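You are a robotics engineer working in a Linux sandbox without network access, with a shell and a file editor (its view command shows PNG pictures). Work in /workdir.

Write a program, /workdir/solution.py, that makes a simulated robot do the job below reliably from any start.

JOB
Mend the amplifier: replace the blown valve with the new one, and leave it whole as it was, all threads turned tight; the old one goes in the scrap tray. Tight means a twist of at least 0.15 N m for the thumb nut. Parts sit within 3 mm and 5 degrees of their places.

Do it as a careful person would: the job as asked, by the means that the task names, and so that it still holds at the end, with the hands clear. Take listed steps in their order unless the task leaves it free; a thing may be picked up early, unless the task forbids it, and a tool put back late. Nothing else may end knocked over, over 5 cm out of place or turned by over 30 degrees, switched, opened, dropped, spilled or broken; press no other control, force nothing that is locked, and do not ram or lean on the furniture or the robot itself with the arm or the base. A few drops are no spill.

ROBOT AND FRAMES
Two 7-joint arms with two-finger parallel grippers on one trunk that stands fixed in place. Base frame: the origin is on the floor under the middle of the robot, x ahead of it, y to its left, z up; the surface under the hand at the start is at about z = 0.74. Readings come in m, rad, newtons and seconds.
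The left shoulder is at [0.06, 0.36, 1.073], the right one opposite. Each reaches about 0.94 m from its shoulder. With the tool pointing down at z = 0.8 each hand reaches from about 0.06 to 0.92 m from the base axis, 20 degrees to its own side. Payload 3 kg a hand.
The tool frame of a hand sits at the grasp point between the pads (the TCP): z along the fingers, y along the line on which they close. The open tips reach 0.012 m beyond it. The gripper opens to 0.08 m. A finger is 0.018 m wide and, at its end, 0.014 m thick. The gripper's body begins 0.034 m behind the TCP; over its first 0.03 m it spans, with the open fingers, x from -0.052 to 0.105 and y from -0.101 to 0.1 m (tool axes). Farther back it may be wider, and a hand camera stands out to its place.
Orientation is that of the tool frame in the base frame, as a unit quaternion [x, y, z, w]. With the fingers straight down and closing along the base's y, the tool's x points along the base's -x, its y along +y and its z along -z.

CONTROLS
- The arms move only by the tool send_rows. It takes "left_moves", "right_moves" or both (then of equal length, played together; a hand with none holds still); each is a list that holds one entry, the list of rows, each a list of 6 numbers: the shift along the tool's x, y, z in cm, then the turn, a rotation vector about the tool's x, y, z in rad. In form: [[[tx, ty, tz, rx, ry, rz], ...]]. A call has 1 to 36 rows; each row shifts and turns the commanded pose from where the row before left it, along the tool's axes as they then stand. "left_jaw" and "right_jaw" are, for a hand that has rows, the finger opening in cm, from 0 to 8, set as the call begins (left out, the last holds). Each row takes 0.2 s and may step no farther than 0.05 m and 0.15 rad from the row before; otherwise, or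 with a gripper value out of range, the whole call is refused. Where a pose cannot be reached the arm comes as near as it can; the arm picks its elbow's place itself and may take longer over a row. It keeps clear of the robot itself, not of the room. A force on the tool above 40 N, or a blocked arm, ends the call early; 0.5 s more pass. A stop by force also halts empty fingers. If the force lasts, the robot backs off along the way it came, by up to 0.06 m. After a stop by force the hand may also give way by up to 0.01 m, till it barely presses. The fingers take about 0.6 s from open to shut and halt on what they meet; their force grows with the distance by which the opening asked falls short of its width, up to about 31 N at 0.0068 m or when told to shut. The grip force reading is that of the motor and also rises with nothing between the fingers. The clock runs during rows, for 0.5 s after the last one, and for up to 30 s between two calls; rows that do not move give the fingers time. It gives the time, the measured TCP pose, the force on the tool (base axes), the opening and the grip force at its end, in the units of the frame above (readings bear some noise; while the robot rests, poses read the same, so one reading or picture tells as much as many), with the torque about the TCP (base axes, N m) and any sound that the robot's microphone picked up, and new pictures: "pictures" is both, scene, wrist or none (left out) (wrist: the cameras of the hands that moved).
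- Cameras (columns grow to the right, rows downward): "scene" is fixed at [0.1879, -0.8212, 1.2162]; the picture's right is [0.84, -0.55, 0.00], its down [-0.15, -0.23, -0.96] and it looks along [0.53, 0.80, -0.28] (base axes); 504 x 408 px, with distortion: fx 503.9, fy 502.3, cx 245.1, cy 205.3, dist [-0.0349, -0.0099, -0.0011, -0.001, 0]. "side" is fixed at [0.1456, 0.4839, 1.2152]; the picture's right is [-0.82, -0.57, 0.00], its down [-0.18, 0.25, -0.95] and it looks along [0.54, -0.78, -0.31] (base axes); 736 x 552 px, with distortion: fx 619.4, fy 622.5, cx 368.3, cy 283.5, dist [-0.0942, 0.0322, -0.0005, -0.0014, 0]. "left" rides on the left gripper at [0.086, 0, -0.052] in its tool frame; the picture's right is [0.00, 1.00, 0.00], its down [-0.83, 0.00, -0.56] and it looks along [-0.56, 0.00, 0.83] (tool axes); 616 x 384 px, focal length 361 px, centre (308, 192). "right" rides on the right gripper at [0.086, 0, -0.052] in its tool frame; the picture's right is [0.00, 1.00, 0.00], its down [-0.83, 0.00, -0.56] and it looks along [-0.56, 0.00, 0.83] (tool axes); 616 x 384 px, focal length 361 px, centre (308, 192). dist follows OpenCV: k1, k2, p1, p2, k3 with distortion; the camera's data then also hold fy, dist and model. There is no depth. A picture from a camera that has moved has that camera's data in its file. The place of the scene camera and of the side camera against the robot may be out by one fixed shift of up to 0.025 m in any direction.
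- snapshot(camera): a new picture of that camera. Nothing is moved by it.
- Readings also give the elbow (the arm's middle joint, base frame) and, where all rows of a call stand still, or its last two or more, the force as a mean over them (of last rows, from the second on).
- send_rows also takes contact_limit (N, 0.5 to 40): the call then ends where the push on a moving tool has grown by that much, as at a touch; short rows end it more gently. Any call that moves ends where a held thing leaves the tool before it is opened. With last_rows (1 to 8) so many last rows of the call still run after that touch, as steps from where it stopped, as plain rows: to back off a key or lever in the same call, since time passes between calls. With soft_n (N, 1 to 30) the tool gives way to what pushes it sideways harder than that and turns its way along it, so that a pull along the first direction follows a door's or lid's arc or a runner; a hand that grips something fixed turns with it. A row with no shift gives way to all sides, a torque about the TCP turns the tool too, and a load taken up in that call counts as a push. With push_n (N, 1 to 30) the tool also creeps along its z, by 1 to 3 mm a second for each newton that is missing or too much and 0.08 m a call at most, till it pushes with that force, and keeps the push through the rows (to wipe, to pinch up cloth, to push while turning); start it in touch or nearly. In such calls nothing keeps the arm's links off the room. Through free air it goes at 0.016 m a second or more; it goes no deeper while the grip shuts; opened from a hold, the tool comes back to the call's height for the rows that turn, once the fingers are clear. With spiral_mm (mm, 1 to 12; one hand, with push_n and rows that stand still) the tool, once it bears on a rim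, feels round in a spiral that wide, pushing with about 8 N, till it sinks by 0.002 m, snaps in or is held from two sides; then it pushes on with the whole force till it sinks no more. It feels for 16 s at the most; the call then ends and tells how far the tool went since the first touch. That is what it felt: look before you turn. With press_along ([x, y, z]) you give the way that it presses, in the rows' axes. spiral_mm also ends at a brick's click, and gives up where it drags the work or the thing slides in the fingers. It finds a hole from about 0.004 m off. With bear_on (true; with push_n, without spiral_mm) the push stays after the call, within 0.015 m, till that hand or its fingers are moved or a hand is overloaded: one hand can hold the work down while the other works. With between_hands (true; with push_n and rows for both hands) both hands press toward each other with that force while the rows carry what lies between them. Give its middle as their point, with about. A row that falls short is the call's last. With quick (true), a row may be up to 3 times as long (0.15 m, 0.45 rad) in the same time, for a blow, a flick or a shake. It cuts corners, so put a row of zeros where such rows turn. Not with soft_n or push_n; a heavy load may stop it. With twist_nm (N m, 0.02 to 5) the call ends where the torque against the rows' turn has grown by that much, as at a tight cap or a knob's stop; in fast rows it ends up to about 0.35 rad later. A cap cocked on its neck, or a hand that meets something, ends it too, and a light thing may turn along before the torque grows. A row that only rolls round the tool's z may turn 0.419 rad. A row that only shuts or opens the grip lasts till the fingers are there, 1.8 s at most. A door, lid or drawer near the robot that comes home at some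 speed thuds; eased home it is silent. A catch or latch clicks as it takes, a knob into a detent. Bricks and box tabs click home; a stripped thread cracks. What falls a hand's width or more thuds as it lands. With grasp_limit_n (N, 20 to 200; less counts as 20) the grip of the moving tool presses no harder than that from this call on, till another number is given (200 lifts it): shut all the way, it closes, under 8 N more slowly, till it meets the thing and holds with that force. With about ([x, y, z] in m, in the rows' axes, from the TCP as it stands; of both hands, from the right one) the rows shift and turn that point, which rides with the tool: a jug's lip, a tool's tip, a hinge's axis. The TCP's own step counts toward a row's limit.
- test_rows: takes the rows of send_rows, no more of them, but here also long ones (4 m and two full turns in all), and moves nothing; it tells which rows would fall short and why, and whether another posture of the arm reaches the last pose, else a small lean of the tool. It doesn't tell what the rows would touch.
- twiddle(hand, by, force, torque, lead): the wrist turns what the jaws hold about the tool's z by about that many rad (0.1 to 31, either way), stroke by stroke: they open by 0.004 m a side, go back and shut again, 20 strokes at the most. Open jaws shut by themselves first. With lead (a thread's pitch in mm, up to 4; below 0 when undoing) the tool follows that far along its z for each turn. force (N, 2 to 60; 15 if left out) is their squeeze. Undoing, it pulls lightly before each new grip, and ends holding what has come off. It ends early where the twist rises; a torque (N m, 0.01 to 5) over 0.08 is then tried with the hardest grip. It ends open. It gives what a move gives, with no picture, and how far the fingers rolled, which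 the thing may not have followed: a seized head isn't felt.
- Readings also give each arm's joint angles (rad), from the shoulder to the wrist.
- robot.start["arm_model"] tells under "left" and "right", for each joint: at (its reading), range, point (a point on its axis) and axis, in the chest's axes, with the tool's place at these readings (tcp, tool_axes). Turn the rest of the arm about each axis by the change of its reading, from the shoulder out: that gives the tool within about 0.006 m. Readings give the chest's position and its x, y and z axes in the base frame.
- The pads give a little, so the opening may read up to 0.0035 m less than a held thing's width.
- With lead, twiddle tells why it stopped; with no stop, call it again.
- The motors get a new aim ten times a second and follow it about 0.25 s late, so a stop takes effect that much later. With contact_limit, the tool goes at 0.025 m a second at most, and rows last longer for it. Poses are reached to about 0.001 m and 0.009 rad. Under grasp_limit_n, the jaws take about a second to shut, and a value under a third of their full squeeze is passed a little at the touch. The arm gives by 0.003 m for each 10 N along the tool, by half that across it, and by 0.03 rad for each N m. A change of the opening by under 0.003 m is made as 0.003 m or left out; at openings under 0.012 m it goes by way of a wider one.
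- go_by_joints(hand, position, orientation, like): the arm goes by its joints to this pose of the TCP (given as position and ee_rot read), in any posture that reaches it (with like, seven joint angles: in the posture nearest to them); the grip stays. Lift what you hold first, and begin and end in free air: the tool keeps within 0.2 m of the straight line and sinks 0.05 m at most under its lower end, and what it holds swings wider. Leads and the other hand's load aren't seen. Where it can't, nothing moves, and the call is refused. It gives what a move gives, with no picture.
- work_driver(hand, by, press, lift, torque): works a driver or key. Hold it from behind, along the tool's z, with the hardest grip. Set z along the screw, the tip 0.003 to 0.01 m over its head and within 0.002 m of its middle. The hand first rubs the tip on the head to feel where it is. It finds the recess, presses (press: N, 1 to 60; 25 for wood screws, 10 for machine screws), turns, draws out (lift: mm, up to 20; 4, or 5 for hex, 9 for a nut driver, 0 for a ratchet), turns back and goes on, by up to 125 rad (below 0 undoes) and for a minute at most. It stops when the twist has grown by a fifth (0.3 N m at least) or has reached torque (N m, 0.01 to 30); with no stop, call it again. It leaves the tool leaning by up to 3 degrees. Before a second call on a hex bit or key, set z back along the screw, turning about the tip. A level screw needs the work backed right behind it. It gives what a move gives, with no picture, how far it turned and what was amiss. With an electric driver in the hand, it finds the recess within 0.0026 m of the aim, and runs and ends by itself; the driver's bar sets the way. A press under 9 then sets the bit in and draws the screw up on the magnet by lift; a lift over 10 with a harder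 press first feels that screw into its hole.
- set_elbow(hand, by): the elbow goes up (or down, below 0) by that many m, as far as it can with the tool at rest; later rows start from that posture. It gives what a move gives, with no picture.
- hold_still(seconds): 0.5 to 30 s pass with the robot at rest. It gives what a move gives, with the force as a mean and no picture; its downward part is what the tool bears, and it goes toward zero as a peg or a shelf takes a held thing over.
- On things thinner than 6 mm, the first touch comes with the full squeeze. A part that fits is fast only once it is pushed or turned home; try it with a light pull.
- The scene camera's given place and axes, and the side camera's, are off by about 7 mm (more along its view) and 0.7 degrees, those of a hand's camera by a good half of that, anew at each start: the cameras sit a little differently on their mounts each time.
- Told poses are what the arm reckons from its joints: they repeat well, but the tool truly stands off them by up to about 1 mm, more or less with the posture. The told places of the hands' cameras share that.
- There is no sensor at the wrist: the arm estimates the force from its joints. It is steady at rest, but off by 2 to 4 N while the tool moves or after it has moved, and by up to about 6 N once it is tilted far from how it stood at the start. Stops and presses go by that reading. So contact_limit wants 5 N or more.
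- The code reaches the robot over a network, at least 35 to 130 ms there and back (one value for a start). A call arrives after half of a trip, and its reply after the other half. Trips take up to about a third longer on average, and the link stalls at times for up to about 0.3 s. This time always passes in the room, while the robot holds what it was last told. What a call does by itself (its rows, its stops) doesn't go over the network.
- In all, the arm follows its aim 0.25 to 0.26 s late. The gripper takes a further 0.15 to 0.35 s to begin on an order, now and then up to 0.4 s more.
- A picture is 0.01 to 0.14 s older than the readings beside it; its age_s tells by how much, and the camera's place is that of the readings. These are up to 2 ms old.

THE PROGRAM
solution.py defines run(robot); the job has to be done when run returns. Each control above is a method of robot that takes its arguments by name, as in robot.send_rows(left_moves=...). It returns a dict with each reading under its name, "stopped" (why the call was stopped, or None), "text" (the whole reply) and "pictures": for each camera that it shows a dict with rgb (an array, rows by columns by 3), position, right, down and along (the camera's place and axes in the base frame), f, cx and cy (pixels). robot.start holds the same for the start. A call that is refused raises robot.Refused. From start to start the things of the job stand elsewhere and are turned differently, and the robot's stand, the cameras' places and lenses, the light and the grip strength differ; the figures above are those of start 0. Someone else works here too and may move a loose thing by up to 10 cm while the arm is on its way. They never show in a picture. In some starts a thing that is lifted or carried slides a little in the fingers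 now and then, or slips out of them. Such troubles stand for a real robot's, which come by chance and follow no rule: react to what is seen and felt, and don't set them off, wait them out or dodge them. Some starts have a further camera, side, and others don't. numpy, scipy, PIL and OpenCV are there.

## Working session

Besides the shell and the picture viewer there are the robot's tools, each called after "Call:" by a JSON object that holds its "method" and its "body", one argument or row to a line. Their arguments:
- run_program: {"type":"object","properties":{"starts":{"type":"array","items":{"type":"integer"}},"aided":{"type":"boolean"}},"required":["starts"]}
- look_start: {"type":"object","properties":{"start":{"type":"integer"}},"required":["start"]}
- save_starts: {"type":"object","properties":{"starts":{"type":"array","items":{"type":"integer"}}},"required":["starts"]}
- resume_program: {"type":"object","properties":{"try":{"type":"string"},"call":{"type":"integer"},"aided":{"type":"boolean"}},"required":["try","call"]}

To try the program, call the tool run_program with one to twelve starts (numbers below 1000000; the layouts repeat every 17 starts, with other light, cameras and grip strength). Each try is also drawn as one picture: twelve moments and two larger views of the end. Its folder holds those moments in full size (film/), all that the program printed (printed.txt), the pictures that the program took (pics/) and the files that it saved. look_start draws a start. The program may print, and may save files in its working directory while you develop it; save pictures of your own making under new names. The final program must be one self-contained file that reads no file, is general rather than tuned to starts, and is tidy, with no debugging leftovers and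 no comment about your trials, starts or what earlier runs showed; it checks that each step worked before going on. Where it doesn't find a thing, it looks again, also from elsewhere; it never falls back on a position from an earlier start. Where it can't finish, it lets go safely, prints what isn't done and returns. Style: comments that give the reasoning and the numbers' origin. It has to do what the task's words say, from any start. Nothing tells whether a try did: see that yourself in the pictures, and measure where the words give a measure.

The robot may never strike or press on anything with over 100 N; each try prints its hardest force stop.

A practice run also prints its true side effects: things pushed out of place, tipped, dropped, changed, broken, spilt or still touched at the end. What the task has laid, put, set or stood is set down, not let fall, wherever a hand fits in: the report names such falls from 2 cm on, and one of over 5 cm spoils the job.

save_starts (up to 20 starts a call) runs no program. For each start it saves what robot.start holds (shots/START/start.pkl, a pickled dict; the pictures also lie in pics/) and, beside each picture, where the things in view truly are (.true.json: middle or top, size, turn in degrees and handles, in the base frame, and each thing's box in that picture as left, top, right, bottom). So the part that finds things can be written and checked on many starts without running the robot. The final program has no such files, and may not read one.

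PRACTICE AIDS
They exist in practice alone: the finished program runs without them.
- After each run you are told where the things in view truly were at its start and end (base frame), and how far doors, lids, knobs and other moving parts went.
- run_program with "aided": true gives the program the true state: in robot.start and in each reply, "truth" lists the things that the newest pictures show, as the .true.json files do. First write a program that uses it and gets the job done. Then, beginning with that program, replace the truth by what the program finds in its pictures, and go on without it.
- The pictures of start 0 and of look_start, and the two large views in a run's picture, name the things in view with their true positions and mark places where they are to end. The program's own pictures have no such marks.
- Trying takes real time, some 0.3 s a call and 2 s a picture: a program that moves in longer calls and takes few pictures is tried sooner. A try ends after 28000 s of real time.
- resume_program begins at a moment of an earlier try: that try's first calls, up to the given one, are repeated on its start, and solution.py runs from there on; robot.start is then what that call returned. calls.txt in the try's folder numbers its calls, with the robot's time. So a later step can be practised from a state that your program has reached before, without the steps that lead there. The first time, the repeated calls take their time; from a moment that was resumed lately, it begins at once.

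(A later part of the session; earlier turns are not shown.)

```bash
cd /workdir && sed -n 420,860p main.py
```

```text
    low = centre[0] - radius, centre[1] - radius, 0, -PI, -0.5, 0
    high = centre[0] + radius, centre[1] + radius, CHASSIS_TOP, PI, 0.5, 2.1
    guesses = random.uniform(low, high, (20000, 6))
    guesses[::2, 2] = 0  # most things end on the bench itself
    for scale in 0.8 ** np.arange(15):
        R = Rotation.from_euler("ZXY", guesses[:, 3:]).as_matrix()
        places = guesses[:, :3] + np.outer(BENCH - (R[:, 2] @ (corners - middle).T).min(1), UP)
        score = 0
        for (points, _, weight), images in zip(cues, colours):
            points = places[:, None] + (points - middle) @ R.transpose(0, 2, 1)
            for view, image in zip(views, images):
                image = cv2.GaussianBlur(image, (0, 0), max(8 * scale, 0.8))
                score += weight * view.sample(image, view.project(points)).mean(1) / len(views)
        best = np.argsort(-score)[:300]
        changes = random.normal(size=(2700, 6)) * (random.random((2700, 6)) < 0.6) * [0.02, 0.02, 0.02, 0.2, 0.1, 0.3]
        guesses = np.vstack([guesses[best], np.repeat(guesses[best], 9, 0) + scale * changes])
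        guesses[:, 3] = wrap(guesses[:, 3])
        guesses = np.clip(guesses, low, high)
    pose = Pose(places[best[0]], R[best[0]]) @ Pose(-middle)
    # Where things hide each other in part, a true fit scores about 0.7 and a false one up to 0.5.
    return pose if score[best[0]] > 0.58 and guesses[0, 5] > 0.4 else None


def rolled_nut_edges(eye):
    """Seen nearly edge on, a nut shows the whole of its nearer face, and the near halves of its other rims."""
    if eye[2] > 0.009:
        return NUT.edges(eye)
    return joined(rim(HEAD, 0.004), rim(BOSS, 0), rim(HEAD, 0.014, eye))


def search_rolled(views, centre, radius):
    """Nuts that stand on their rims on the bench, the best first: the head's middle, with the boss towards y."""
    X, Y = np.meshgrid(*(np.arange(c - radius, c + radius, 0.002) for c in centre[:2]), indexing="ij")
    middles = np.stack([X, Y, np.full_like(X, BENCH + HEAD / 2)], -1)
    colour = np.mean([view.sample(brass(view) * view.usable, view.project(middles)) for view in views], 0)
    colour, found = cv2.GaussianBlur(colour, (0, 0), 3), []
    on_rim, play = Pose(R=turn([PI / 2, 0, 0])) @ Pose((0, 0, -0.009)), (0.005, 0.005, 0.001, 0, 0, 0.2)
    while colour.max() > 0.35 and len(found) < 6:
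        middle = middles[np.unravel_index(colour.argmax(), colour.shape)]
        best = max((fit(views, rolled_nut_edges, Pose(middle, rz(k * PI / 6)), play, on_rim, (12, 8, 5, 3, 2))
                    for k in range(12)), key=lambda pose: pose.support)
        found.append(best @ on_rim.inv())
        found[-1].support = best.support
        colour[np.hypot(X - middle[0], Y - middle[1]) < HEAD] = 0
    return sorted((pose for pose in found if pose.support > NUT.proof), key=lambda pose: -pose.support)


def nut_is_there(view, guess):
    """Shaded brass on the red retainer has faint edges: half of them count, against a fifth with no nut there."""
    pose = fit([view], NUT.edges, guess, (0.005, 0.005, 0, 0, 0, 0))
    top = view.project(pose(stacked(circle(0.016), [NUT.height])))
    return pose.support > 0.35 and view.sample(brass(view), top).mean() > 0.8


def tray_is_there(view, tray):
    """Past a held valve too little of the rim shows for a fit, but the red has to end where the tray does."""
    hull = cv2.convexHull(np.round(view.project(tray(stacked(TRAY.loops[0], (0, TRAY.height))))).astype(np.int32))
    inside = cv2.fillConvexPoly(np.zeros(view.light.shape, np.uint8), hull, 1)
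    depth = cv2.distanceTransform(inside, cv2.DIST_L2, 5) - cv2.distanceTransform(1 - inside, cv2.DIST_L2, 5)
    # Bands 9 to 21 pixels within and without; its place may be 6 mm, or 9 pixels, off.
    within, without = (np.average(red(view), weights=view.usable * (abs(depth - d) < 6) + 1e-6) for d in (15, -15))
    return within - without > 0.65


def on_front(y, z):
    """A grid of points on the amplifier's front, which bears a dark red panel in a pale frame."""
    return np.array([(FRONT, a, b) for a in y for b in z])


# Points on the panel's upper half, which shows over the tray, and round it; crowded at its ends.
PANEL = on_front([-0.121, -0.115, *np.linspace(-0.11, 0.11, 7), 0.115, 0.121], (0.024, 0.04))
FRAME = np.vstack([on_front(np.linspace(-0.12, 0.12, 9), [0.049]),
                   on_front((-0.137, -0.13, 0.13, 0.137), (0.024, 0.04))])


def panel_edges(_eye):
    """The panel's upper edge, and the sides of the chassis' top as far back as the cage's middle."""
    sides = [(x, y, CHASSIS_TOP) for x in np.linspace(FRONT + 0.004, 0, 10) for y in (-0.134, 0.134)]
    upper = on_front(np.linspace(-0.12, 0.12, 30), [0.043])
    return np.vstack([upper, sides]), np.repeat(np.eye(3)[[1, 0]], (len(upper), len(sides)), 0)


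def search_panel(views, was):
    """The amplifier's frame by its panel, within 0.12 m and 30 degrees of where it was, or None."""
    colours = [red(view) for view in views]
    shifts = np.array(list(itertools.product(np.arange(-0.12, 0.121, 0.003), repeat=2))) @ np.eye(3)[:2]

    def redness(points):
        moved = points + shifts[:, None]
        return np.mean([view.sample(colour, view.project(moved)) for view, colour in zip(views, colours)], (0, 2))

    guesses = []
    for pose in map(was.turned, np.radians(np.arange(-30, 31, 2))):
        score = redness(pose(PANEL)) - redness(pose(FRAME))
        guesses.append((score.max(), Pose(pose.p + shifts[score.argmax()], pose.R)))
    score, guess = max(guesses, key=lambda g: g[0])
    for view in views:  # with redness stressed, the chassis' edge 3 pixels off is not taken for the panel's
        view.rgb = np.dstack([view.rgb, 400 * ramp(view.rg - view.gb, 0, 0.6)])
    pose = fit(views, panel_edges, guess, (0.005, 0.005, 0, 0, 0, 0.05), reaches=(6, 4, 3, 2))
    pose.score = score
    return pose if score > 0.4 and pose.support > 0.65 else None


def dome_light(view, valve):
    """The middling brightness of a valve's top; a mirror's few highlights do not count."""
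    spots = np.vstack([circle(d) for d in (0.006, 0.012, 0.018)])
    return float(np.median(view.sample(view.light, view.project(valve(DOME) + spots @ view.camera.R.T[:2]))))


def upright_valve(view, guess):
    return fit([view], valve_edges, guess, (0.005, 0.005, 0, 0, 0, 0), reaches=(8, 5, 3, 2))


def search_spare(view, centre, radius):
    """Holders in which a valve with a dark top stands."""
    found = []
    for holder in search(view, HOLDER, at(centre, BENCH), radius, count=8):
        valve = upright_valve(view, holder.level(SPARE_FOOT))
        wood = np.median(view.sample(view.light, view.project(holder(HOLDER.points * [0.85, 0.85, 1]))))
        if valve.support > 0.5 and apart(valve.p, holder.p) < 0.008 and dome_light(view, valve) < 0.7 * wood:
            valve.score = holder.score * valve.support
            found.append(valve)
    return sorted(found, key=lambda pose: -pose.score)


def mark_yaw(view, valve):
    """The valve's yaw by the white stripe on its base (0: stripe towards -x), or None."""
    eye = view.camera.p - valve.p
    a = math.atan2(eye[1], eye[0]) + np.radians(np.arange(-75, 76))
    ring = valve.p + BASE_R * np.stack([np.cos(a), np.sin(a), 0 * a], 1)
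    rings = [ring + z * UP for z in (0.018, 0.021, 0.024, 0.027)]
    # The stripe, 14 degrees wide, runs up the whole base, which a glint does not.
    light = np.min(view.sample(view.light, view.project(np.array(rings))), 0)
    flank = np.maximum(light[:-30], light[30:])
    i = int(np.argmax((light[15:-15] + 5) / (flank + 5)))
    if light[i + 15] + 5 < 1.2 * (flank[i] + 5):
        return None
    weight = np.maximum(light[i:i + 31] - (light[i + 15] + flank[i]) / 2, 0)
    return wrap(float(weight @ a[i:i + 31] / weight.sum()) + PI)


def bare_bench(view, X, Y):
    """Which cells of the bench's plane lie in a wide, even, bright stretch with nothing on it."""
    image = cv2.GaussianBlur(view.rgb, (0, 0), 2)  # wide enough to wipe out the wood's grain
    logs, grey = np.log(image + 25), image.mean(2)
    slope = np.sqrt((cv2.Sobel(logs, -1, 1, 0) ** 2 + cv2.Sobel(logs, -1, 0, 1) ** 2).max(2)) / 8
    even = (slope < 0.022) & (grey > 0.4 * np.percentile(grey, 80))  # the floor is far darker
    even = cv2.erode(even * view.usable, np.ones((3, 3)))
    cells = view.sample(even, view.project(np.stack([X, Y, np.full_like(X, BENCH)], -1))) > 0.99
    cells = cv2.morphologyEx(cells.astype(np.uint8), cv2.MORPH_OPEN, np.ones((4, 4), np.uint8))
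    _, labels, stats, _ = cv2.connectedComponentsWithStats(cells, connectivity=4)
    wide = stats[:, cv2.CC_STAT_AREA] * (X[1, 0] - X[0, 0]) ** 2 > 0.008  # more than a loose thing's top
    return wide[labels] & (labels > 0)


# ---------------------------------------------------------------------------- moving

# The gripper as boxes in the tool's frame: its body, the camera and the plug opposite, and the wrist.
GRIPPER = np.array([[(-0.028, -0.102, -0.10), (0.028, 0.102, -0.034)],
                    [(-0.052, -0.025, -0.11), (0.105, 0.025, -0.036)],
                    [(-0.050, -0.050, -0.28), (0.050, 0.050, -0.100)]])


class Hand:
    """One arm: straight moves to absolute poses, moves till touch, and its camera."""

    def __init__(self, robot, readings, name):
        self.robot, self.readings, self.name = robot, readings, name
        self.side = 1 if name == "left" else -1
        self.shoulder = (0.06, 0.36 * self.side)
        self.rest = tool((0.3, 0.62 * self.side, 1.15), 0)
        self.aim = self.pose  # rows count from the commanded pose, so it is kept track of
        self.mount = np.zeros(6)  # the camera's error on its mount
        self.amp = None  # the amplifier's frame as this arm reckons it
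        self.panel = None  # where this camera sees the panel in that frame
        self.load = None

    def read(self, key):
        return self.readings[f"{self.name}_{key}"]

    @property
    def pose(self):
        return Pose(self.read("position"), Rotation.from_quat(self.read("ee_rot")).as_matrix())

    def call(self, control, **arguments):
        reply = getattr(self.robot, control)(**arguments)
        self.readings.update(reply)
        return reply

    def look(self, past_load=True):
        view = View(self.call("snapshot", camera=self.name)["pictures"][self.name], self.mount)
        half = self.read("opening") / 2
        for side in (1, -1):
            finger = itertools.product((-0.012, 0.012), (side * (half - 0.001), side * (half + 0.026)), (-0.03, 0.013))
            view.hide(self.pose(list(finger)))
        if self.load and past_load:
            view.hide((self.pose @ self.load.held)(self.load.solid))
        return view

    def distance(self, p):
        return apart(p, self.shoulder)

    def reaches(self, p):
        return NEAR - 0.03 < self.distance(p) < REACH + 0.03

    def bearing(self, p):
        return math.atan2(p[1] - self.shoulder[1], p[0] - self.shoulder[0])

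    def easy_yaw(self, p):
        """The tool's yaw at which the last joint stands in its middle."""
        return self.bearing(p) + self.side * WRIST_MIDDLE

    def send(self, rows, jaw=None, free=False, **options):
        """Play rows; free says that nothing is touched, so the measured pose tells the aim."""
        if jaw is not None:
            options[f"{self.name}_jaw"] = 100 * jaw
        for first in range(0, len(rows), 36):
            batch, start = np.array(rows[first:first + 36], float), self.aim
            for row in batch:
                self.aim = self.aim.nudged(row * [0.01, 0.01, 0.01, 1, 1, 1])
            reply = self.call("send_rows", **{f"{self.name}_moves": [batch.tolist()]}, **options)
            pose, way = self.pose, self.aim.p - start.p
            if "row's line" in (reply["stopped"] or "") and way @ way > 1e-12:
                self.aim = Pose(start.p + way * (way @ (pose.p - start.p)) / (way @ way), self.aim.R)
            elif reply["stopped"] or "push_n" in options:
                self.aim = pose
            elif free:  # small differences are mostly the joints' friction, large ones a row that fell short
                shift, twist = self.aim.inv()(pose.p), self.aim.turn_to(pose)
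                self.aim = self.aim.nudged(np.r_[shift * (1 if np.linalg.norm(shift) > 0.003 else 0.4),
                                                 twist * (1 if np.linalg.norm(twist) > 0.025 else 0.4)])
            if self.load and self.read("opening") < self.load.width - 0.005:
                part, self.load = self.load, None
                part.pose, part.lost = self.pose @ part.held, True
                raise Slipped(f"the {part.name} slipped out of the fingers")
            if reply["stopped"]:
                break
        return reply

    @staticmethod
    def line(start, goal, step):
        twist, way = start.turn_to(goal), goal.p - start.p
        n = max(1, math.ceil(max(np.linalg.norm(way) / step, np.linalg.norm(twist) / 0.145)))
        return [np.r_[100 * way @ start.R @ turn(twist * i / n) / n, twist / n] for i in range(n)]

    @staticmethod
    def rolls(angle):
        n = math.ceil(abs(angle) / 0.41)
        return [[0, 0, 0, 0, 0, angle / n] for _ in range(n)]

    def routes(self, goal, step):
        """Ways to a pose; an upright tool may turn either way round, the wrist's easier way first."""
        start, change = self.aim, wrap(goal.yaw - self.aim.yaw)
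        if abs(change) < 0.3 or max(start.tilt, goal.tilt) > 0.3:
            yield self.line(start, goal, step)
        if max(start.tilt, goal.tilt) > 0.3:
            return
        swing = self.easy_yaw(goal.p) - self.easy_yaw(start.p)
        wrist = self.read("joint angles")[6] - WRIST_MIDDLE
        most = min(2.5, 0.14 * np.linalg.norm(goal.p - start.p) / step)
        for angle in sorted(change + 2 * PI * np.arange(-1, 2), key=lambda a: abs(wrist + self.side * (a - swing)))[:2]:
            rest = angle - np.clip(angle, -most, most)
            yield self.rolls(-rest) + self.line(start @ Pose(R=rz(-rest)), goal, step)
            yield self.line(start, goal @ Pose(R=rz(rest)), step) + self.rolls(-rest)

    def in_reach(self, rows):
        rows = np.array(rows[:36], float).tolist()
        return "every row is in reach" in self.robot.test_rows(**{f"{self.name}_moves": [rows]})["text"]

    def route(self, goal, step=0.045):
        return next((rows for rows in self.routes(goal, step) if len(rows) < 3 or self.in_reach(rows)), None)

    def swing(self, goal):
        """Go by the joints, into the posture that has the elbow straight up; tells whether the arm could.

        Along rows the elbow drifts till a joint meets its end, and the arm's errors drift with it.
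        """
        wrist = WRIST_MIDDLE + self.side * wrap(goal.yaw - self.easy_yaw(goal.p))
        try:
            self.call("go_by_joints", hand=self.name, position=goal.p.tolist(),
                      orientation=Rotation.from_matrix(goal.R).as_quat().tolist(),
                      like=[-self.side * self.bearing(goal.p), 0.2, 0, 1.8, 0, 1.5, wrist])
        except self.robot.Refused:  # rows may still get there
            return False
        self.aim = self.pose
        return True

    def move(self, goal, step=0.045, jaw=None, exact=False):
        """Go through free air and make sure of arriving; exact takes out the last half millimetre."""
        stopped = self.send(self.route(goal, step) or next(self.routes(goal, step)), jaw, free=True)["stopped"]
        for _ in range(3):
            off, askew = np.linalg.norm(goal.p - self.pose.p), np.linalg.norm(self.pose.turn_to(goal))
            there = off < (0.0005 if exact else 0.003) and askew < (0.005 if exact else 0.03)
            if there or stopped or np.linalg.norm(self.read("ft_force")) > 15:  # the reading's error stays under 10 N
                break
            if exact:
                self.aim = self.pose
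            stopped = self.send(next(self.routes(goal, step)), free=True)["stopped"]
        if stopped or np.linalg.norm(goal.p - self.pose.p) > 0.004 or np.linalg.norm(self.pose.turn_to(goal)) > 0.05:
            raise Trouble(f"the {self.name} hand did not get to {goal.p.round(3)}: {stopped or 'out of reach'}")

    def travel(self, goal, jaw=None, exact=False, via=None):
        """Up, across over the tallest thing (the cage's handle, 0.2 m) with 2 cm to spare, and down.

        A load goes in straight lines where it can; a way by the joints may sag by 5 cm, so it starts higher.
        """
        safe = BENCH + 0.22 + (self.load.hang if self.load else 0.012)
        if apart(goal.p, self.aim.p) > 0.02 or np.linalg.norm(self.aim.turn_to(goal)) > 0.2:
            high, top = safe + 0.04, goal.level(max(safe, goal.p[2]))
            self.rise(safe if self.load else high)
            if via is not None:
                self.move(Pose(at(via, safe), self.aim.R))
            if not (self.load and self.route(top)):
                self.rise(high)
                self.swing(goal.level(max(high, goal.p[2])))
            self.move(top, jaw=jaw)
            if goal.p[2] >= safe and not exact:
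                return
        if goal.p[2] < self.aim.p[2] - 0.005 and goal.p[2] < safe:
            if self.lower(goal, step=0.01, limit=10) > 0.005:
                self.move(self.aim.level(safe), 0.02)
                raise Trouble(f"something is in the way at {goal.p.round(3)}")
        self.move(goal, 0.02, jaw, exact)

    def rise(self, z):
        if self.aim.p[2] < z - 0.004:
            self.move(self.aim.level(z), 0.03)

    def lower(self, goal, beyond=0.0, step=0.002, limit=6):
        """Go down to a pose, or by beyond past it, till a touch; tells how far above it that ends.

        The force reading wanders by some 4 N in motion, so an early stop is tried once more.
        """
        for _ in range(2):
            stopped = self.send(self.line(self.aim, goal.raised(-beyond), step), contact_limit=limit)["stopped"]
            if not stopped or self.pose.p[2] - goal.p[2] < 0.003:
                break
            self.send(self.line(self.aim, self.aim.raised(0.002), step))
        return self.pose.p[2] - goal.p[2]

    def shift(self, height):
        return self.send(self.line(self.aim, self.aim.raised(height), 0.002))

    def push(self, force, seconds=2.0, **options):
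        return self.send([[0] * 6] * round(seconds / 0.2), push_n=force, **options)

    def grip(self, opening):
        self.send([[0] * 6], opening)
        return self.read("opening")

    def clearance(self, pose, opening, points):
        """How far the gripper and the wrist stay from the points, at this pose and with the fingers this wide."""
        fingers = np.array([[(-0.01, y - 0.008, -0.034), (0.01, y + 0.008, 0.012)]
                            for y in (-opening / 2 - 0.008, opening / 2 + 0.008)])
        local, elbow = pose.inv()(points), pose.inv()(at(self.shoulder, ELBOW_HEIGHT))
        gaps = [np.linalg.norm(local - np.clip(local, low, high), axis=1) for low, high in [*GRIPPER, *fingers]]
        # The last joint but one is a drum that lies crosswise on the elbow's side (its place: from arm_model).
        x, y, z = (local @ rz(math.atan2(elbow[1], elbow[0])) - [0.088, 0, -0.207]).T
        gaps.append(np.hypot(np.maximum(np.hypot(x, z) - 0.052, 0), np.maximum(abs(y) - 0.12, 0)))
        return np.min(gaps, initial=1.0)


# ---------------------------------------------------------------------------- the job

class Part:
    """A thing of the job: how it looks, how it is gripped, and where it is."""

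    def __init__(self, name, face, solid, grip=0.0, width=0.0, yaws=(), edges=None, clear=0.025):
        self.name, self.face, self.solid = name, face, solid
        self.held_edges = edges
        self.width, self.jaw = width, width + 0.02
        self.grips = [tool((0, 0, grip), yaw) for yaw in yaws]  # the tool's poses against it
        self.top = solid[:, 2].max()
        self.hang = max(grip, 0.012)  # how far it, or the finger tips, reach below the TCP
        self.clear = clear  # the lift that frees it from its seat
        self.pose = None  # where it stands
        self.held = None  # its pose in the tool's frame
        self.seat = None  # where it belongs, in the amplifier's frame
        self.spot = None  # where it waits
        self.seated = False
        self.risen = 0.0  # how far up its thread a nut is
        self.lost = False

    @property
    def edges(self):
        """Those that show while it is held."""
        return self.held_edges or self.face.edges


def nut(name):
    part = Part(name, NUT, block(0.025, 0.025, 0.014), NUT.height, 0.024, np.arange(24) * PI / 12)
    part.jaw = 0.037  # narrow, for one that has come to lie close to something
    return part


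def valve(name):
    # The glass has flats 22.5 degrees apart; gripped across two of them it does not twist.
    # On a diagonal the gripper clears the studs, and no stud hides the valve from the camera.
    return Part(name, None, block(0.03, 0.03, 0.092), 0.075, 0.0275, np.radians([45, -45, 135, -135]), valve_edges)


# The chassis, the transformers behind the cage, and the three studs.
AMPLIFIER = np.vstack([block(0.158, 0.268, CHASSIS_TOP, (0.038, 0)), block(0.065, 0.18, 0.133, (0.077, 0)),
                       block(0.006, 0.006, 0.158), *(block(0.006, 0.006, 0.185, (0, y)) for y in (-STUD_Y, STUD_Y))])
CELL = 0.005  # of the bench's map

# Grips on the ends of the cage's handle, for turning it by a right angle: first those that lean alike
# before and after. The tips stay 5 mm off the plate. At that height no corner comes down to a stud.
ENDWISE = [tool((0, 0, 0.145), yaw, side * lean)
           for lean in (0.8, 0.6, 1.0, 1.2, 0.4) for side in (1, -1) for yaw in (0, PI)]
HANDLE_LENGTH = 0.07
TURNING_HEIGHT = BENCH + 0.38


def least_under(field, solid, yaw):
    """For each cell of a map, its least value under a solid that stands there at this yaw."""
    foot = np.zeros((61, 61), np.uint8)
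    foot[tuple(np.round(Pose(R=rz(yaw))(solid)[:, :2] / CELL).astype(int).T + 30)] = 1
    return cv2.erode(field.astype(np.float32), foot, borderValue=0)


class Job:
    def __init__(self, robot):
        # The last two come from a picture of which nothing can be made.
        self.failures = (Trouble, Slipped, robot.Refused, np.linalg.LinAlgError, cv2.error)
        readings = dict(robot.start)
        self.hands = [Hand(robot, readings, name) for name in ("left", "right")]
        self.active = self.hands[0]
        self.cage_nuts = [nut("right cage nut"), nut("left cage nut")]
        self.retainer_nut = nut("retainer's nut")
        self.cage = Part("cage", CAGE, np.vstack([block(0.066, 0.236, 0.125), block(0.014, 0.066, 0.149)]),
                         0.140, 0.014, (PI / 2, -PI / 2), held_cage_edges, clear=0.145)
        self.retainer = Part("retainer", RETAINER, block(0.034, 0.132, 0.008), 0.0125, 0.034, (PI / 2, -PI / 2))
        self.old, self.good, self.spare = valve("blown valve"), valve("good valve"), valve("new valve")
        walls = stacked(np.vstack([outline(0.13, 0.11, step=0.007), outline(0.12, 0.1, 0.008, step=0.007)]),
                        np.linspace(0.005, TRAY.height, 4))
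        self.tray = Part("scrap tray", TRAY, np.vstack([block(0.13, 0.11, 0), walls]))
        self.holder = Part("valve holder", HOLDER, block(0.07, 0.07, HOLDER.height))
        self.nuts = [*self.cage_nuts, self.retainer_nut]
        self.parts = [*self.nuts, self.cage, self.retainer, self.old, self.good, self.spare, self.tray, self.holder]
        for part, y, z in ((self.cage_nuts[0], -STUD_Y, CAGE_TOP), (self.cage_nuts[1], STUD_Y, CAGE_TOP),
                           (self.cage, 0, CHASSIS_TOP), (self.retainer, 0, RETAINER_SEAT),
```

```bash
cd /workdir && sed -n 860,1230p main.py
```

```text
                           (self.cage, 0, CHASSIS_TOP), (self.retainer, 0, RETAINER_SEAT),
                           (self.retainer_nut, 0, RETAINER_SEAT + RETAINER.height),
                           (self.old, -SOCKET_Y, VALVE_SEAT), (self.good, SOCKET_Y, VALVE_SEAT)):
            part.seat, part.seated = Pose((0, y, z)), True
        self.amp = None
        self.X, self.Y = np.meshgrid(np.arange(0.2, 0.9, CELL), np.arange(-0.7, 0.7, CELL), indexing="ij")
        self.bare = np.zeros(self.X.shape, bool)
        self.inland = None  # each cell's distance from the bench's edge
        self.clutter = np.zeros((0, 3))  # where unknown things may stand
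        self.felt = []  # where the gripper may have come down on one, on its way to the part in hand
        self.doubts = []  # what is not sure to be done, but does not keep the amplifier from being closed

    # -- hands

    def use(self, hand):
        """One hand works at a time; the other waits out at its side."""
        for other in self.hands:
            if other is not hand and apart(other.pose.p, other.rest.p) > 0.02:
                other.travel(other.rest)
        self.active = hand
        return hand

    def nearest(self, *places):
        """Of the hands whose camera has been measured, the one that has to stretch least."""
        return min((hand for hand in self.hands if hand.amp), key=lambda hand: max(map(hand.distance, places)))

    def obstacles(self, *but):
        solids = [part.pose(part.solid) for part in self.parts if part.pose and part not in but]
        return np.vstack([self.amp(AMPLIFIER), *self.felt, *solids])

    @staticmethod
    def grip_room(hand, grip, part, points):
        """The gripper's clearance in a grip from above; what lies under its tips is not in the way."""
        near = (points[:, 2] > grip.p[2] - 0.011) & (np.hypot(*(points - grip.p).T[:2]) < 0.2 + 0.2 * grip.tilt)
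        return hand.clearance(grip, part.jaw, points[near])

    def choose_grip(self, hand, part, *poses):
        """The grip that is clear of things at these poses of the part, the first above all, and easy on the wrist."""
        known = self.obstacles(part)

        def merit(grip):
            grips = [pose @ grip for pose in poses]
            sure, unsure = ([min(0.012, self.grip_room(hand, g, part, points)) for g in grips]
                            for points in (known, self.clutter))
            strain = max(abs(wrap(g.yaw - hand.easy_yaw(g.p))) for g in grips)
            return 2 * (sure[0] + min(sure)) + 0.5 * (unsure[0] + min(unsure)) - 0.001 * strain - 0.01 * (strain > 2.6)

        return max(part.grips, key=merit)

    # -- the bench and the amplifier

    def survey(self):
        """Find the amplifier by its two cage nuts, the tray, the spare, and bare bench."""
        best = {}
        for places in (((0.58, 0.17), (0.28, 0.22)), ((0.48, 0.0), (0.66, 0.3)), ((0.45, 0.45), (0.68, 0.1))):
            for hand, (x, y) in itertools.product(self.hands, places):
                self.use(hand).travel(tool((x, y * hand.side, 1.17), 0), jaw=0.08)
                view = hand.look()
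                self.bare |= bare_bench(view, self.X, self.Y)
                middle = at((x + 0.15, y * hand.side), BENCH)
                for key, found in (("amplifier", self.search_amp(view, middle, 0.35)),
                                   ("tray", [t for t in search(view, TRAY, middle, 0.35) if t.score > 0.55]),
                                   ("spare", search_spare(view, middle, 0.35))):
                    if found and (key not in best or found[0].score > best[key].score):
                        best[key] = found[0]
            if len(best) == 3:
                self.amp, self.tray.pose, self.spare.pose = best["amplifier"], best["tray"], best["spare"]
                self.holder.pose = self.spare.pose.level(BENCH)
                return
        raise Trouble(f"of the amplifier, the tray and the spare, only these are to be seen: {sorted(best)}")

    @staticmethod
    def amp_frame(a, b):
        """From the two cage nuts; the front is the side that faces the robot."""
        a, b = sorted((a, b), key=lambda p: p[1])
        return Pose(at((a + b) / 2, BENCH), rz(math.atan2(a[0] - b[0], b[1] - a[1])))

    def search_amp(self, view, centre, radius):
        """Pairs of nuts that lie as far apart as the studs, on a dark plate; a red panel speaks for them."""
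        found = []
        for a, b in itertools.combinations(search(view, NUT, at(centre, BENCH + CAGE_TOP), radius, count=8), 2):
            amp = self.amp_frame(a.p, b.p)
            plate = view.project(amp(np.c_[outline(0.03, 0.15), np.full(180, CAGE_TOP)]))
            amp.score = a.score + b.score + view.sample(red(view), view.project(amp(PANEL))).mean()
            if abs(apart(a.p, b.p) - 2 * STUD_Y) < 0.015 and view.sample(dark_grey(view), plate).mean() > 0.4:
                found.append(amp)
        return sorted(found, key=lambda pose: -pose.score)

    def calibrate(self, hand):
        """Measure how the camera sits on the hand, and with that where the studs are.

        The camera is some 4 mm and 0.4 degrees off its told place, more along its view, and a
        nut's hole forgives 1 mm. Seen with the hand rolled to all sides, a nut stays put only
        with the true mounting.
        """
        top = BENCH + CAGE_TOP + NUT.height
        tops = np.array([at(self.amp(part.seat.p), top) for part in self.cage_nuts])
        sightings = []

        def misses(x):
            out = [x[:6] / [0.003, 0.003, 0.008, 0.006, 0.006, 0.006], [(apart(x[6:], x[8:]) - 2 * STUD_Y) / 0.0005]]
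            for view, i, pixel in sightings:
                view.camera = view.told.nudged(x[:6])
                out.append((view.project(at(x[6 + 2 * i:], top)) - pixel) / 0.5)
            return np.concatenate(out)

        def sight(pose):
            """Add a picture and solve anew; gives the middling miss in pixels."""
            with contextlib.suppress(Trouble):  # a picture from as near as the arm gets will do
                hand.travel(pose, jaw=0.08)
            view = hand.look()
            for i, p in enumerate(tops):
                for found in search(view, NUT, p - NUT.height * UP, 0.025, count=1):
                    found = fit([view], NUT.edges, found, (0.005, 0.005, 0.01, 0, 0, 0))
                    if found.support > 0.7:
                        sightings.append((view, i, view.project(found(NUT.height * UP))))
            if not sightings:
                raise Trouble("the cage's nuts are not where they were seen")
            x = least_squares(misses, np.r_[hand.mount, tops[:, :2].ravel()], x_scale=0.001, loss="soft_l1").x
            hand.mount, tops[:, :2] = x[:6], x[6:].reshape(2, 2)
            return 0.5 * np.median(abs(misses(x)[7:]))

        self.use(hand)
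        for swing, distance in ((0, 0.26), (0.8, 0.26), (-0.8, 0.26), (0, 0.18)):
            miss = sight(watching(tops.mean(0), self.amp.yaw + swing, distance))
        for p, swing in itertools.product(tops, (-2.1, -0.7, 0.7, 2.1)):
            if hand.distance(p) < REACH:
                miss = sight(tool(p + 0.045 * UP, hand.easy_yaw(p) + swing))
        if len(sightings) < 8 or miss > 1 or abs(apart(*tops) - 2 * STUD_Y) > 0.003:
            raise Trouble(f"the {hand.name} camera's pictures of the nuts do not agree")
        hand.amp = self.amp_frame(*tops)
        panel = self.see_panel(hand)
        hand.panel = panel and hand.amp.inv() @ panel

    def see_panel(self, hand):
        views = list(self.views(hand, hand.amp((FRONT, 0, 0.03)), hand.amp.yaw, ((0.3, 0.36, 0.8), (-0.3, 0.36, 0.8))))
        return search_panel(views, hand.amp) if len(views) == 2 else None

    def follow_amp(self, hand):
        """If the amplifier has been shifted, shift all that is known of it likewise."""
        panel = hand.panel and self.see_panel(hand)
        motion = panel and panel @ (hand.amp @ hand.panel).inv()
        if motion and max(apart(p, motion(p)) for p in hand.amp(PANEL)) > 0.002:  # less may be the pictures' noise
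            for owner in (self, *self.hands):
                owner.amp = owner.amp and motion @ owner.amp
            for part in self.parts:
                if part.seated:
                    part.pose = motion @ part.pose

    def map_bench(self):
        """Tell the bench from the drop before it; what stands on it unknown may be 0.11 m tall."""
        # Behind its edge all is bench, and a gap of up to 0.2 m in that edge is a thing on it.
        bench = np.maximum.accumulate(cv2.morphologyEx(self.bare.astype(np.uint8), cv2.MORPH_CLOSE, np.ones((1, 41))))
        self.inland = cv2.distanceTransform(bench, cv2.DIST_L2, 5) * CELL
        # Where things stand so thick that no bench shows, it is taken to run on as before the amplifier.
        bench = bench | bench[:, self.cells(self.amp.p[None])[1]]
        unknown = bench * ~self.bare * (self.distances(self.obstacles()) > 0.04)
        # Blurred, a mere line such as the joint between two benches is up to 3 cm wide.
        unknown = cv2.morphologyEx(unknown, cv2.MORPH_OPEN, np.ones((7, 7)))[::3, ::3] > 0
        x, y = self.X[::3, ::3][unknown], self.Y[::3, ::3][unknown]
        self.clutter = np.vstack([np.c_[x, y, np.full(len(x), BENCH + z)] for z in (0.03, 0.07, 0.11)])

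    def cells(self, points):
        cells = np.round((points[:, :2] - [self.X[0, 0], self.Y[0, 0]]) / CELL).astype(int)
        return tuple(np.clip(cells, 0, np.array(self.X.shape) - 1).T)

    def distances(self, points):
        """Each cell's level distance from the nearest of the points."""
        empty = np.ones(self.X.shape, np.uint8)
        empty[self.cells(points)] = 0
        return cv2.distanceTransform(empty, cv2.DIST_L2, 5) * CELL

    def room(self, points):
        """Each cell's distance from the points, from what is not bare bench, and from a line 3 cm within its edge."""
        bare = cv2.distanceTransform(self.bare.astype(np.uint8), cv2.DIST_L2, 5) * CELL
        return np.min([bare, self.inland - 0.03, self.distances(points) - 0.005], 0)

    def free_spot(self, part, holder=None):
        """Bare bench near a part's seat, in reach, away from the edge, and with room for the gripper."""
        home = self.amp(part.seat.p)
        waiting = [other for other in self.parts if other.spot and other is not part]
        # The cage is off the amplifier only while its own nuts lie still, so it is not in the gripper's way there.
        solids = [o.solid * [1, 1, 0] if o is self.cage and part in self.cage_nuts else o.solid for o in waiting]
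        points = np.vstack([self.obstacles(part), self.clutter, *(o.spot(solid) for o, solid in zip(waiting, solids))])
        room = self.room(points)
        if part is self.cage:  # so tall a thing must leave the gripper's half width free round the others
            others = [self.tray.pose.p, self.spare.pose.p, *(o.spot.p for o in waiting if o not in self.cage_nuts)]
            room = np.minimum(room, self.distances(np.array(others)) - 0.105)
        ranges = {hand: np.hypot(self.X - hand.shoulder[0], self.Y - hand.shoulder[1]) for hand in self.hands}
        fitters = [self.nearest(home), *(hand for hand in self.hands if hand.amp and hand.distance(home) < REACH)]
        stretch = np.maximum(np.min([ranges[hand] for hand in fitters], 0), ranges.get(holder, 0))
        cramp = np.minimum(*ranges.values())
        open_ = (cramp > NEAR) & (stretch < REACH + 0.025 * (part is not self.cage))
        tall = self.distances(points[points[:, 2] > BENCH + 0.045])  # from what reaches up to the gripper's body
        body = block(0.2, 0.056, 0) if part is self.retainer else block(0.08, 0.08, 0)
        choices = []
        for yaw in self.amp.yaw + (np.arange(-1, 3) * PI / 4 if part.face.period else np.zeros(1)):
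            margin = least_under(room, part.solid, yaw)
            merit = np.minimum(margin, 0.025) - 0.1 * np.hypot(self.X - home[0], self.Y - home[1]) - 0.002 * abs(yaw)
            # Someone may move it farther off, or nearer, or up to something tall.
            merit -= 0.5 * np.maximum(np.maximum(stretch - REACH, NEAR - cramp) + 0.07, 0)
            merit -= 0.3 * np.maximum(0.08 - least_under(tall, body, yaw), 0) * (part is not self.cage)
            merit += 0.2 * np.minimum(self.inland, 0.15) * (part in self.nuts)  # a nut that slips may roll
            fits = open_ & (margin > 0.005) & (tall > 0.055)
            choices += [(merit[i, j], self.X[i, j], self.Y[i, j], yaw) for i, j in 2 * np.argwhere(fits[::2, ::2])]
        best = None
        for merit, x, y, yaw in sorted(choices, reverse=True):
            if best and merit < best.merit:
                break
            spot = Pose((x, y, BENCH), rz(yaw))
            hand = holder or self.nearest(spot.p, home)
            grips = part.grips[::3 if part in self.nuts else 1]
            free = np.array([self.grip_room(hand, spot @ grip, part, points) > 0.01 for grip in grips])
            # A nut is best gripped twice, crosswise.
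            spot.merit = merit - 0.05 * (part in self.nuts and not any(free & np.roll(free, len(free) // 4)))
            if any(free) and (not best or spot.merit > best.merit):
                best = spot
        if not best:
            raise Trouble(f"there is no room for the {part.name}")
        return best

    def plan_spots(self):
        """Whichever part chooses first may crowd out the others, so several orders are compared."""
        plans = []
        for order in itertools.permutations(([self.cage], [self.retainer], self.nuts)):
            for part in self.parts:
                part.spot = None
            with contextlib.suppress(Trouble):
                # The retainer and its nut choose once more, since they have to reckon with the cage's spot.
                for part in itertools.chain(*order, [self.retainer, self.retainer_nut]):
                    part.spot = self.free_spot(part)
                plans.append({part: part.spot for part in self.parts if part.spot})
        if not plans:
            raise Trouble("there is no room on the bench for the parts")
        for part, spot in max(plans, key=lambda plan: sum(spot.merit for spot in plan.values())).items():
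            part.spot = spot

    def carry(self, hand, goal):
        """Take a load to a pose by a way that stays over the bench, so that a slip cannot end on the floor."""
        def over_bench(a, b):
            return self.inland[self.cells(np.linspace(a[:2], b[:2], 20))].min() > 0.04

        start, via = hand.aim.p, None
        if not over_bench(start, goal.p):
            corners = sorted(zip(self.X[::4, ::4].flat, self.Y[::4, ::4].flat),
                             key=lambda p: apart(start, p) + apart(p, goal.p))
            via = next((p for p in corners[:400] if over_bench(start, p) and over_bench(p, goal.p)), None)
        hand.travel(goal, via=via)

    def prepare(self):
        self.survey()
        near, far = sorted(self.hands, key=lambda hand: hand.distance(self.amp.p))
        self.calibrate(near)
        self.amp = near.amp
        for part in self.parts:
            if part.seated:
                part.pose = self.amp @ part.seat
        if min(far.distance(part.pose.p) for part in self.cage_nuts) < REACH:
            with contextlib.suppress(Trouble):  # the nearer hand may well do it alone
                self.calibrate(far)
        self.map_bench()
        self.plan_spots()

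    # -- finding a part

    def sight(self, view, part, radius):
        """The part's pose in a picture, within radius of where it was, or None."""
        was = part.pose
        if not part.face:
            found = search_spare(view, was.p, radius) if part is self.spare and was.p[2] < BENCH + 0.03 else []
            found += [f for f in [upright_valve(view, was)] if f.support > 0.55]  # the hand may shade the holder
            return Pose(found[0].p, was.R) if found else None
        if part.face.period:
            return search_oblong(view, part.face, was, radius)
        found = self.search_part(view, part, was.p, radius)
        if found:
            part.face = found[0].face
        return found[0] if found else None

    def search_part(self, view, part, centre, radius):
        """Which way up a loose nut lies is only sure from close by, where it is looked at last."""
        if part not in self.nuts:
            return search(view, part.face, centre, radius)
        found = [pose for face in ((NUT,) if part.seated else (NUT, UPTURNED))
                 for pose in search(view, face, centre, radius) if not self.is_other_nut(part, pose)]
        return sorted(found, key=lambda pose: 0.07 * (pose.face is UPTURNED) - pose.support)

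    def is_other_nut(self, part, pose):
        return part in self.nuts and any(n is not part and apart(pose.p, n.pose.p) < 0.015 for n in self.nuts)

    def watch(self, hand, target, yaw, distance, slant=None):
        """A picture of the target from this far, or from as much farther as keeps the gripper clear."""
        points = np.vstack([self.obstacles(), self.clutter])
        slant = slant or (0.36 if hand.load else 0.59)  # a load covers the picture's middle
        while hand.clearance(watching(target, yaw, distance, slant), 0.08, points) < 0.02:
            distance += 0.02
        hand.travel(watching(target, yaw, distance, slant), jaw=None if hand.load else 0.08)
        return hand.look()

    def views(self, hand, target, yaw, stands):
        """Pictures from those of the stands (a swing round the target, a distance) that are in reach."""
        for swing, *stand in stands:
            with contextlib.suppress(Trouble):
                yield self.watch(hand, target, yaw + swing, *stand)

    def locate(self, hand, part, yaw):
        """Look where the part was; failing that from higher up, and then from other sides."""
        stands = (0, 0.33), *((swing, 0.4) for swing in (0, 1.2, -1.2, 2.4, -2.4))
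        radii = 0.04, 0.16, 0.2, 0.2, 0.3, 0.3
        for view, radius in zip(self.views(hand, part.pose(part.top * UP), yaw, stands), radii):
            found = self.sight(view, part, radius)
            if found:
                part.pose = found
                return
        part.lost = part is not self.tray
        raise Trouble(f"the {part.name} is not to be found")

    def three_views(self, hand, target, distance):
        stands = [(swing, distance) for swing in (0, 0.9, -0.9, 1.8, -1.8, 2.7)]
        views = list(itertools.islice(self.views(hand, target, hand.easy_yaw(target), stands), 3))
        if not views:
            raise Trouble(f"the {hand.name} camera does not get to see {target.round(2)}")
        return views

    def triangulate(self, views, part, target, radius, heights):
        """The part's pose by pictures from several sides, wherever among these heights it stands, or None."""
        slopes = (0, 0.27, -0.27) if part is self.retainer else (0,)  # one of its ends may lie on the tray's rim
        guesses = []
        for centre in (at(target, z) for z in heights):
            if part.face:
                guesses += [(pose.face.edges, pose) for view in views
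                            for pose in self.search_part(view, part, centre, radius)[:2]]
            else:
                guesses.append((valve_edges, Pose(centre)))
        play = 0.005, 0.005, 0.005, 0.05, 0.05, 0.05
        found = [fit(views, edges, pose @ Pose(R=turn([slope, 0, 0])), play, reaches=(8, 5, 3, 2))
                 for edges, pose in guesses for slope in slopes]
        found = [f for f in found if f.support > (part.face or NUT).proof and not self.is_other_nut(part, f)]
        return max(found, key=lambda f: f.support, default=None)

    def look_round(self, hand, fell):
        """Pictures of where a part fell, with the area to search; then of the bench round about, as it may tumble."""
        target, heights = at(fell, BENCH + 0.05), np.arange(BENCH, fell[2] + 0.005, 0.008)
        for distance, radius in ((0.33, 0.08), (0.42, 0.25)):
            yield self.three_views(hand, target, distance), target, radius, heights
        for place in (target + rz(k * PI / 3) @ (0.3, 0, 0) for k in (0, 1, -1, 2, -2, 3)):
            if self.inland[self.cells(place[None])] > 0:
                with contextlib.suppress(Trouble):  # it is out of sight for either hand
                    yield self.three_views(self.use(self.nearest(place)), place, 0.42), place, 0.2, [BENCH]

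    def find_fallen(self, hand, part):
        """Find a part that has slipped, at whatever height it came to rest."""
        was = part.pose
        for views, target, radius, heights in self.look_round(hand, was.p):
            hand = self.active
            pose = self.triangulate(views, part, target, radius, heights)
            if part in self.nuts:  # a plug looks much like one on its rim, but it was there from the first
                rolled = (found for found in search_rolled(views, target, radius)
                          if self.bare[self.cells(found.p[None])].all() and not self.is_other_nut(part, found))
                pose = self.inspect_nut(hand, part, pose, next(rolled, None))
            if part is self.cage:
                self.right_cage(search_toppled(views, CAGE_CUES, part.solid, target, radius + 0.07))
            if part is self.retainer:
                for view in views:  # the other red things
                    view.hide(self.tray.pose(block(0.136, 0.116, TRAY.height)))
                    view.hide(self.amp(on_front((-0.13, 0.13), (0, CHASSIS_TOP))))
                self.right_retainer(hand, search_toppled(views, RETAINER_CUES, part.solid, target, radius + 0.07))
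            if pose:
                # The views give the height to 2 mm; what it may lie on gives it exactly.
                floors = BENCH + np.array([0, TRAY_FLOOR, CHASSIS_TOP, CAGE_TOP, part.seat.p[2]])
                floor = floors[abs(floors - pose.p[2]).argmin()]
```

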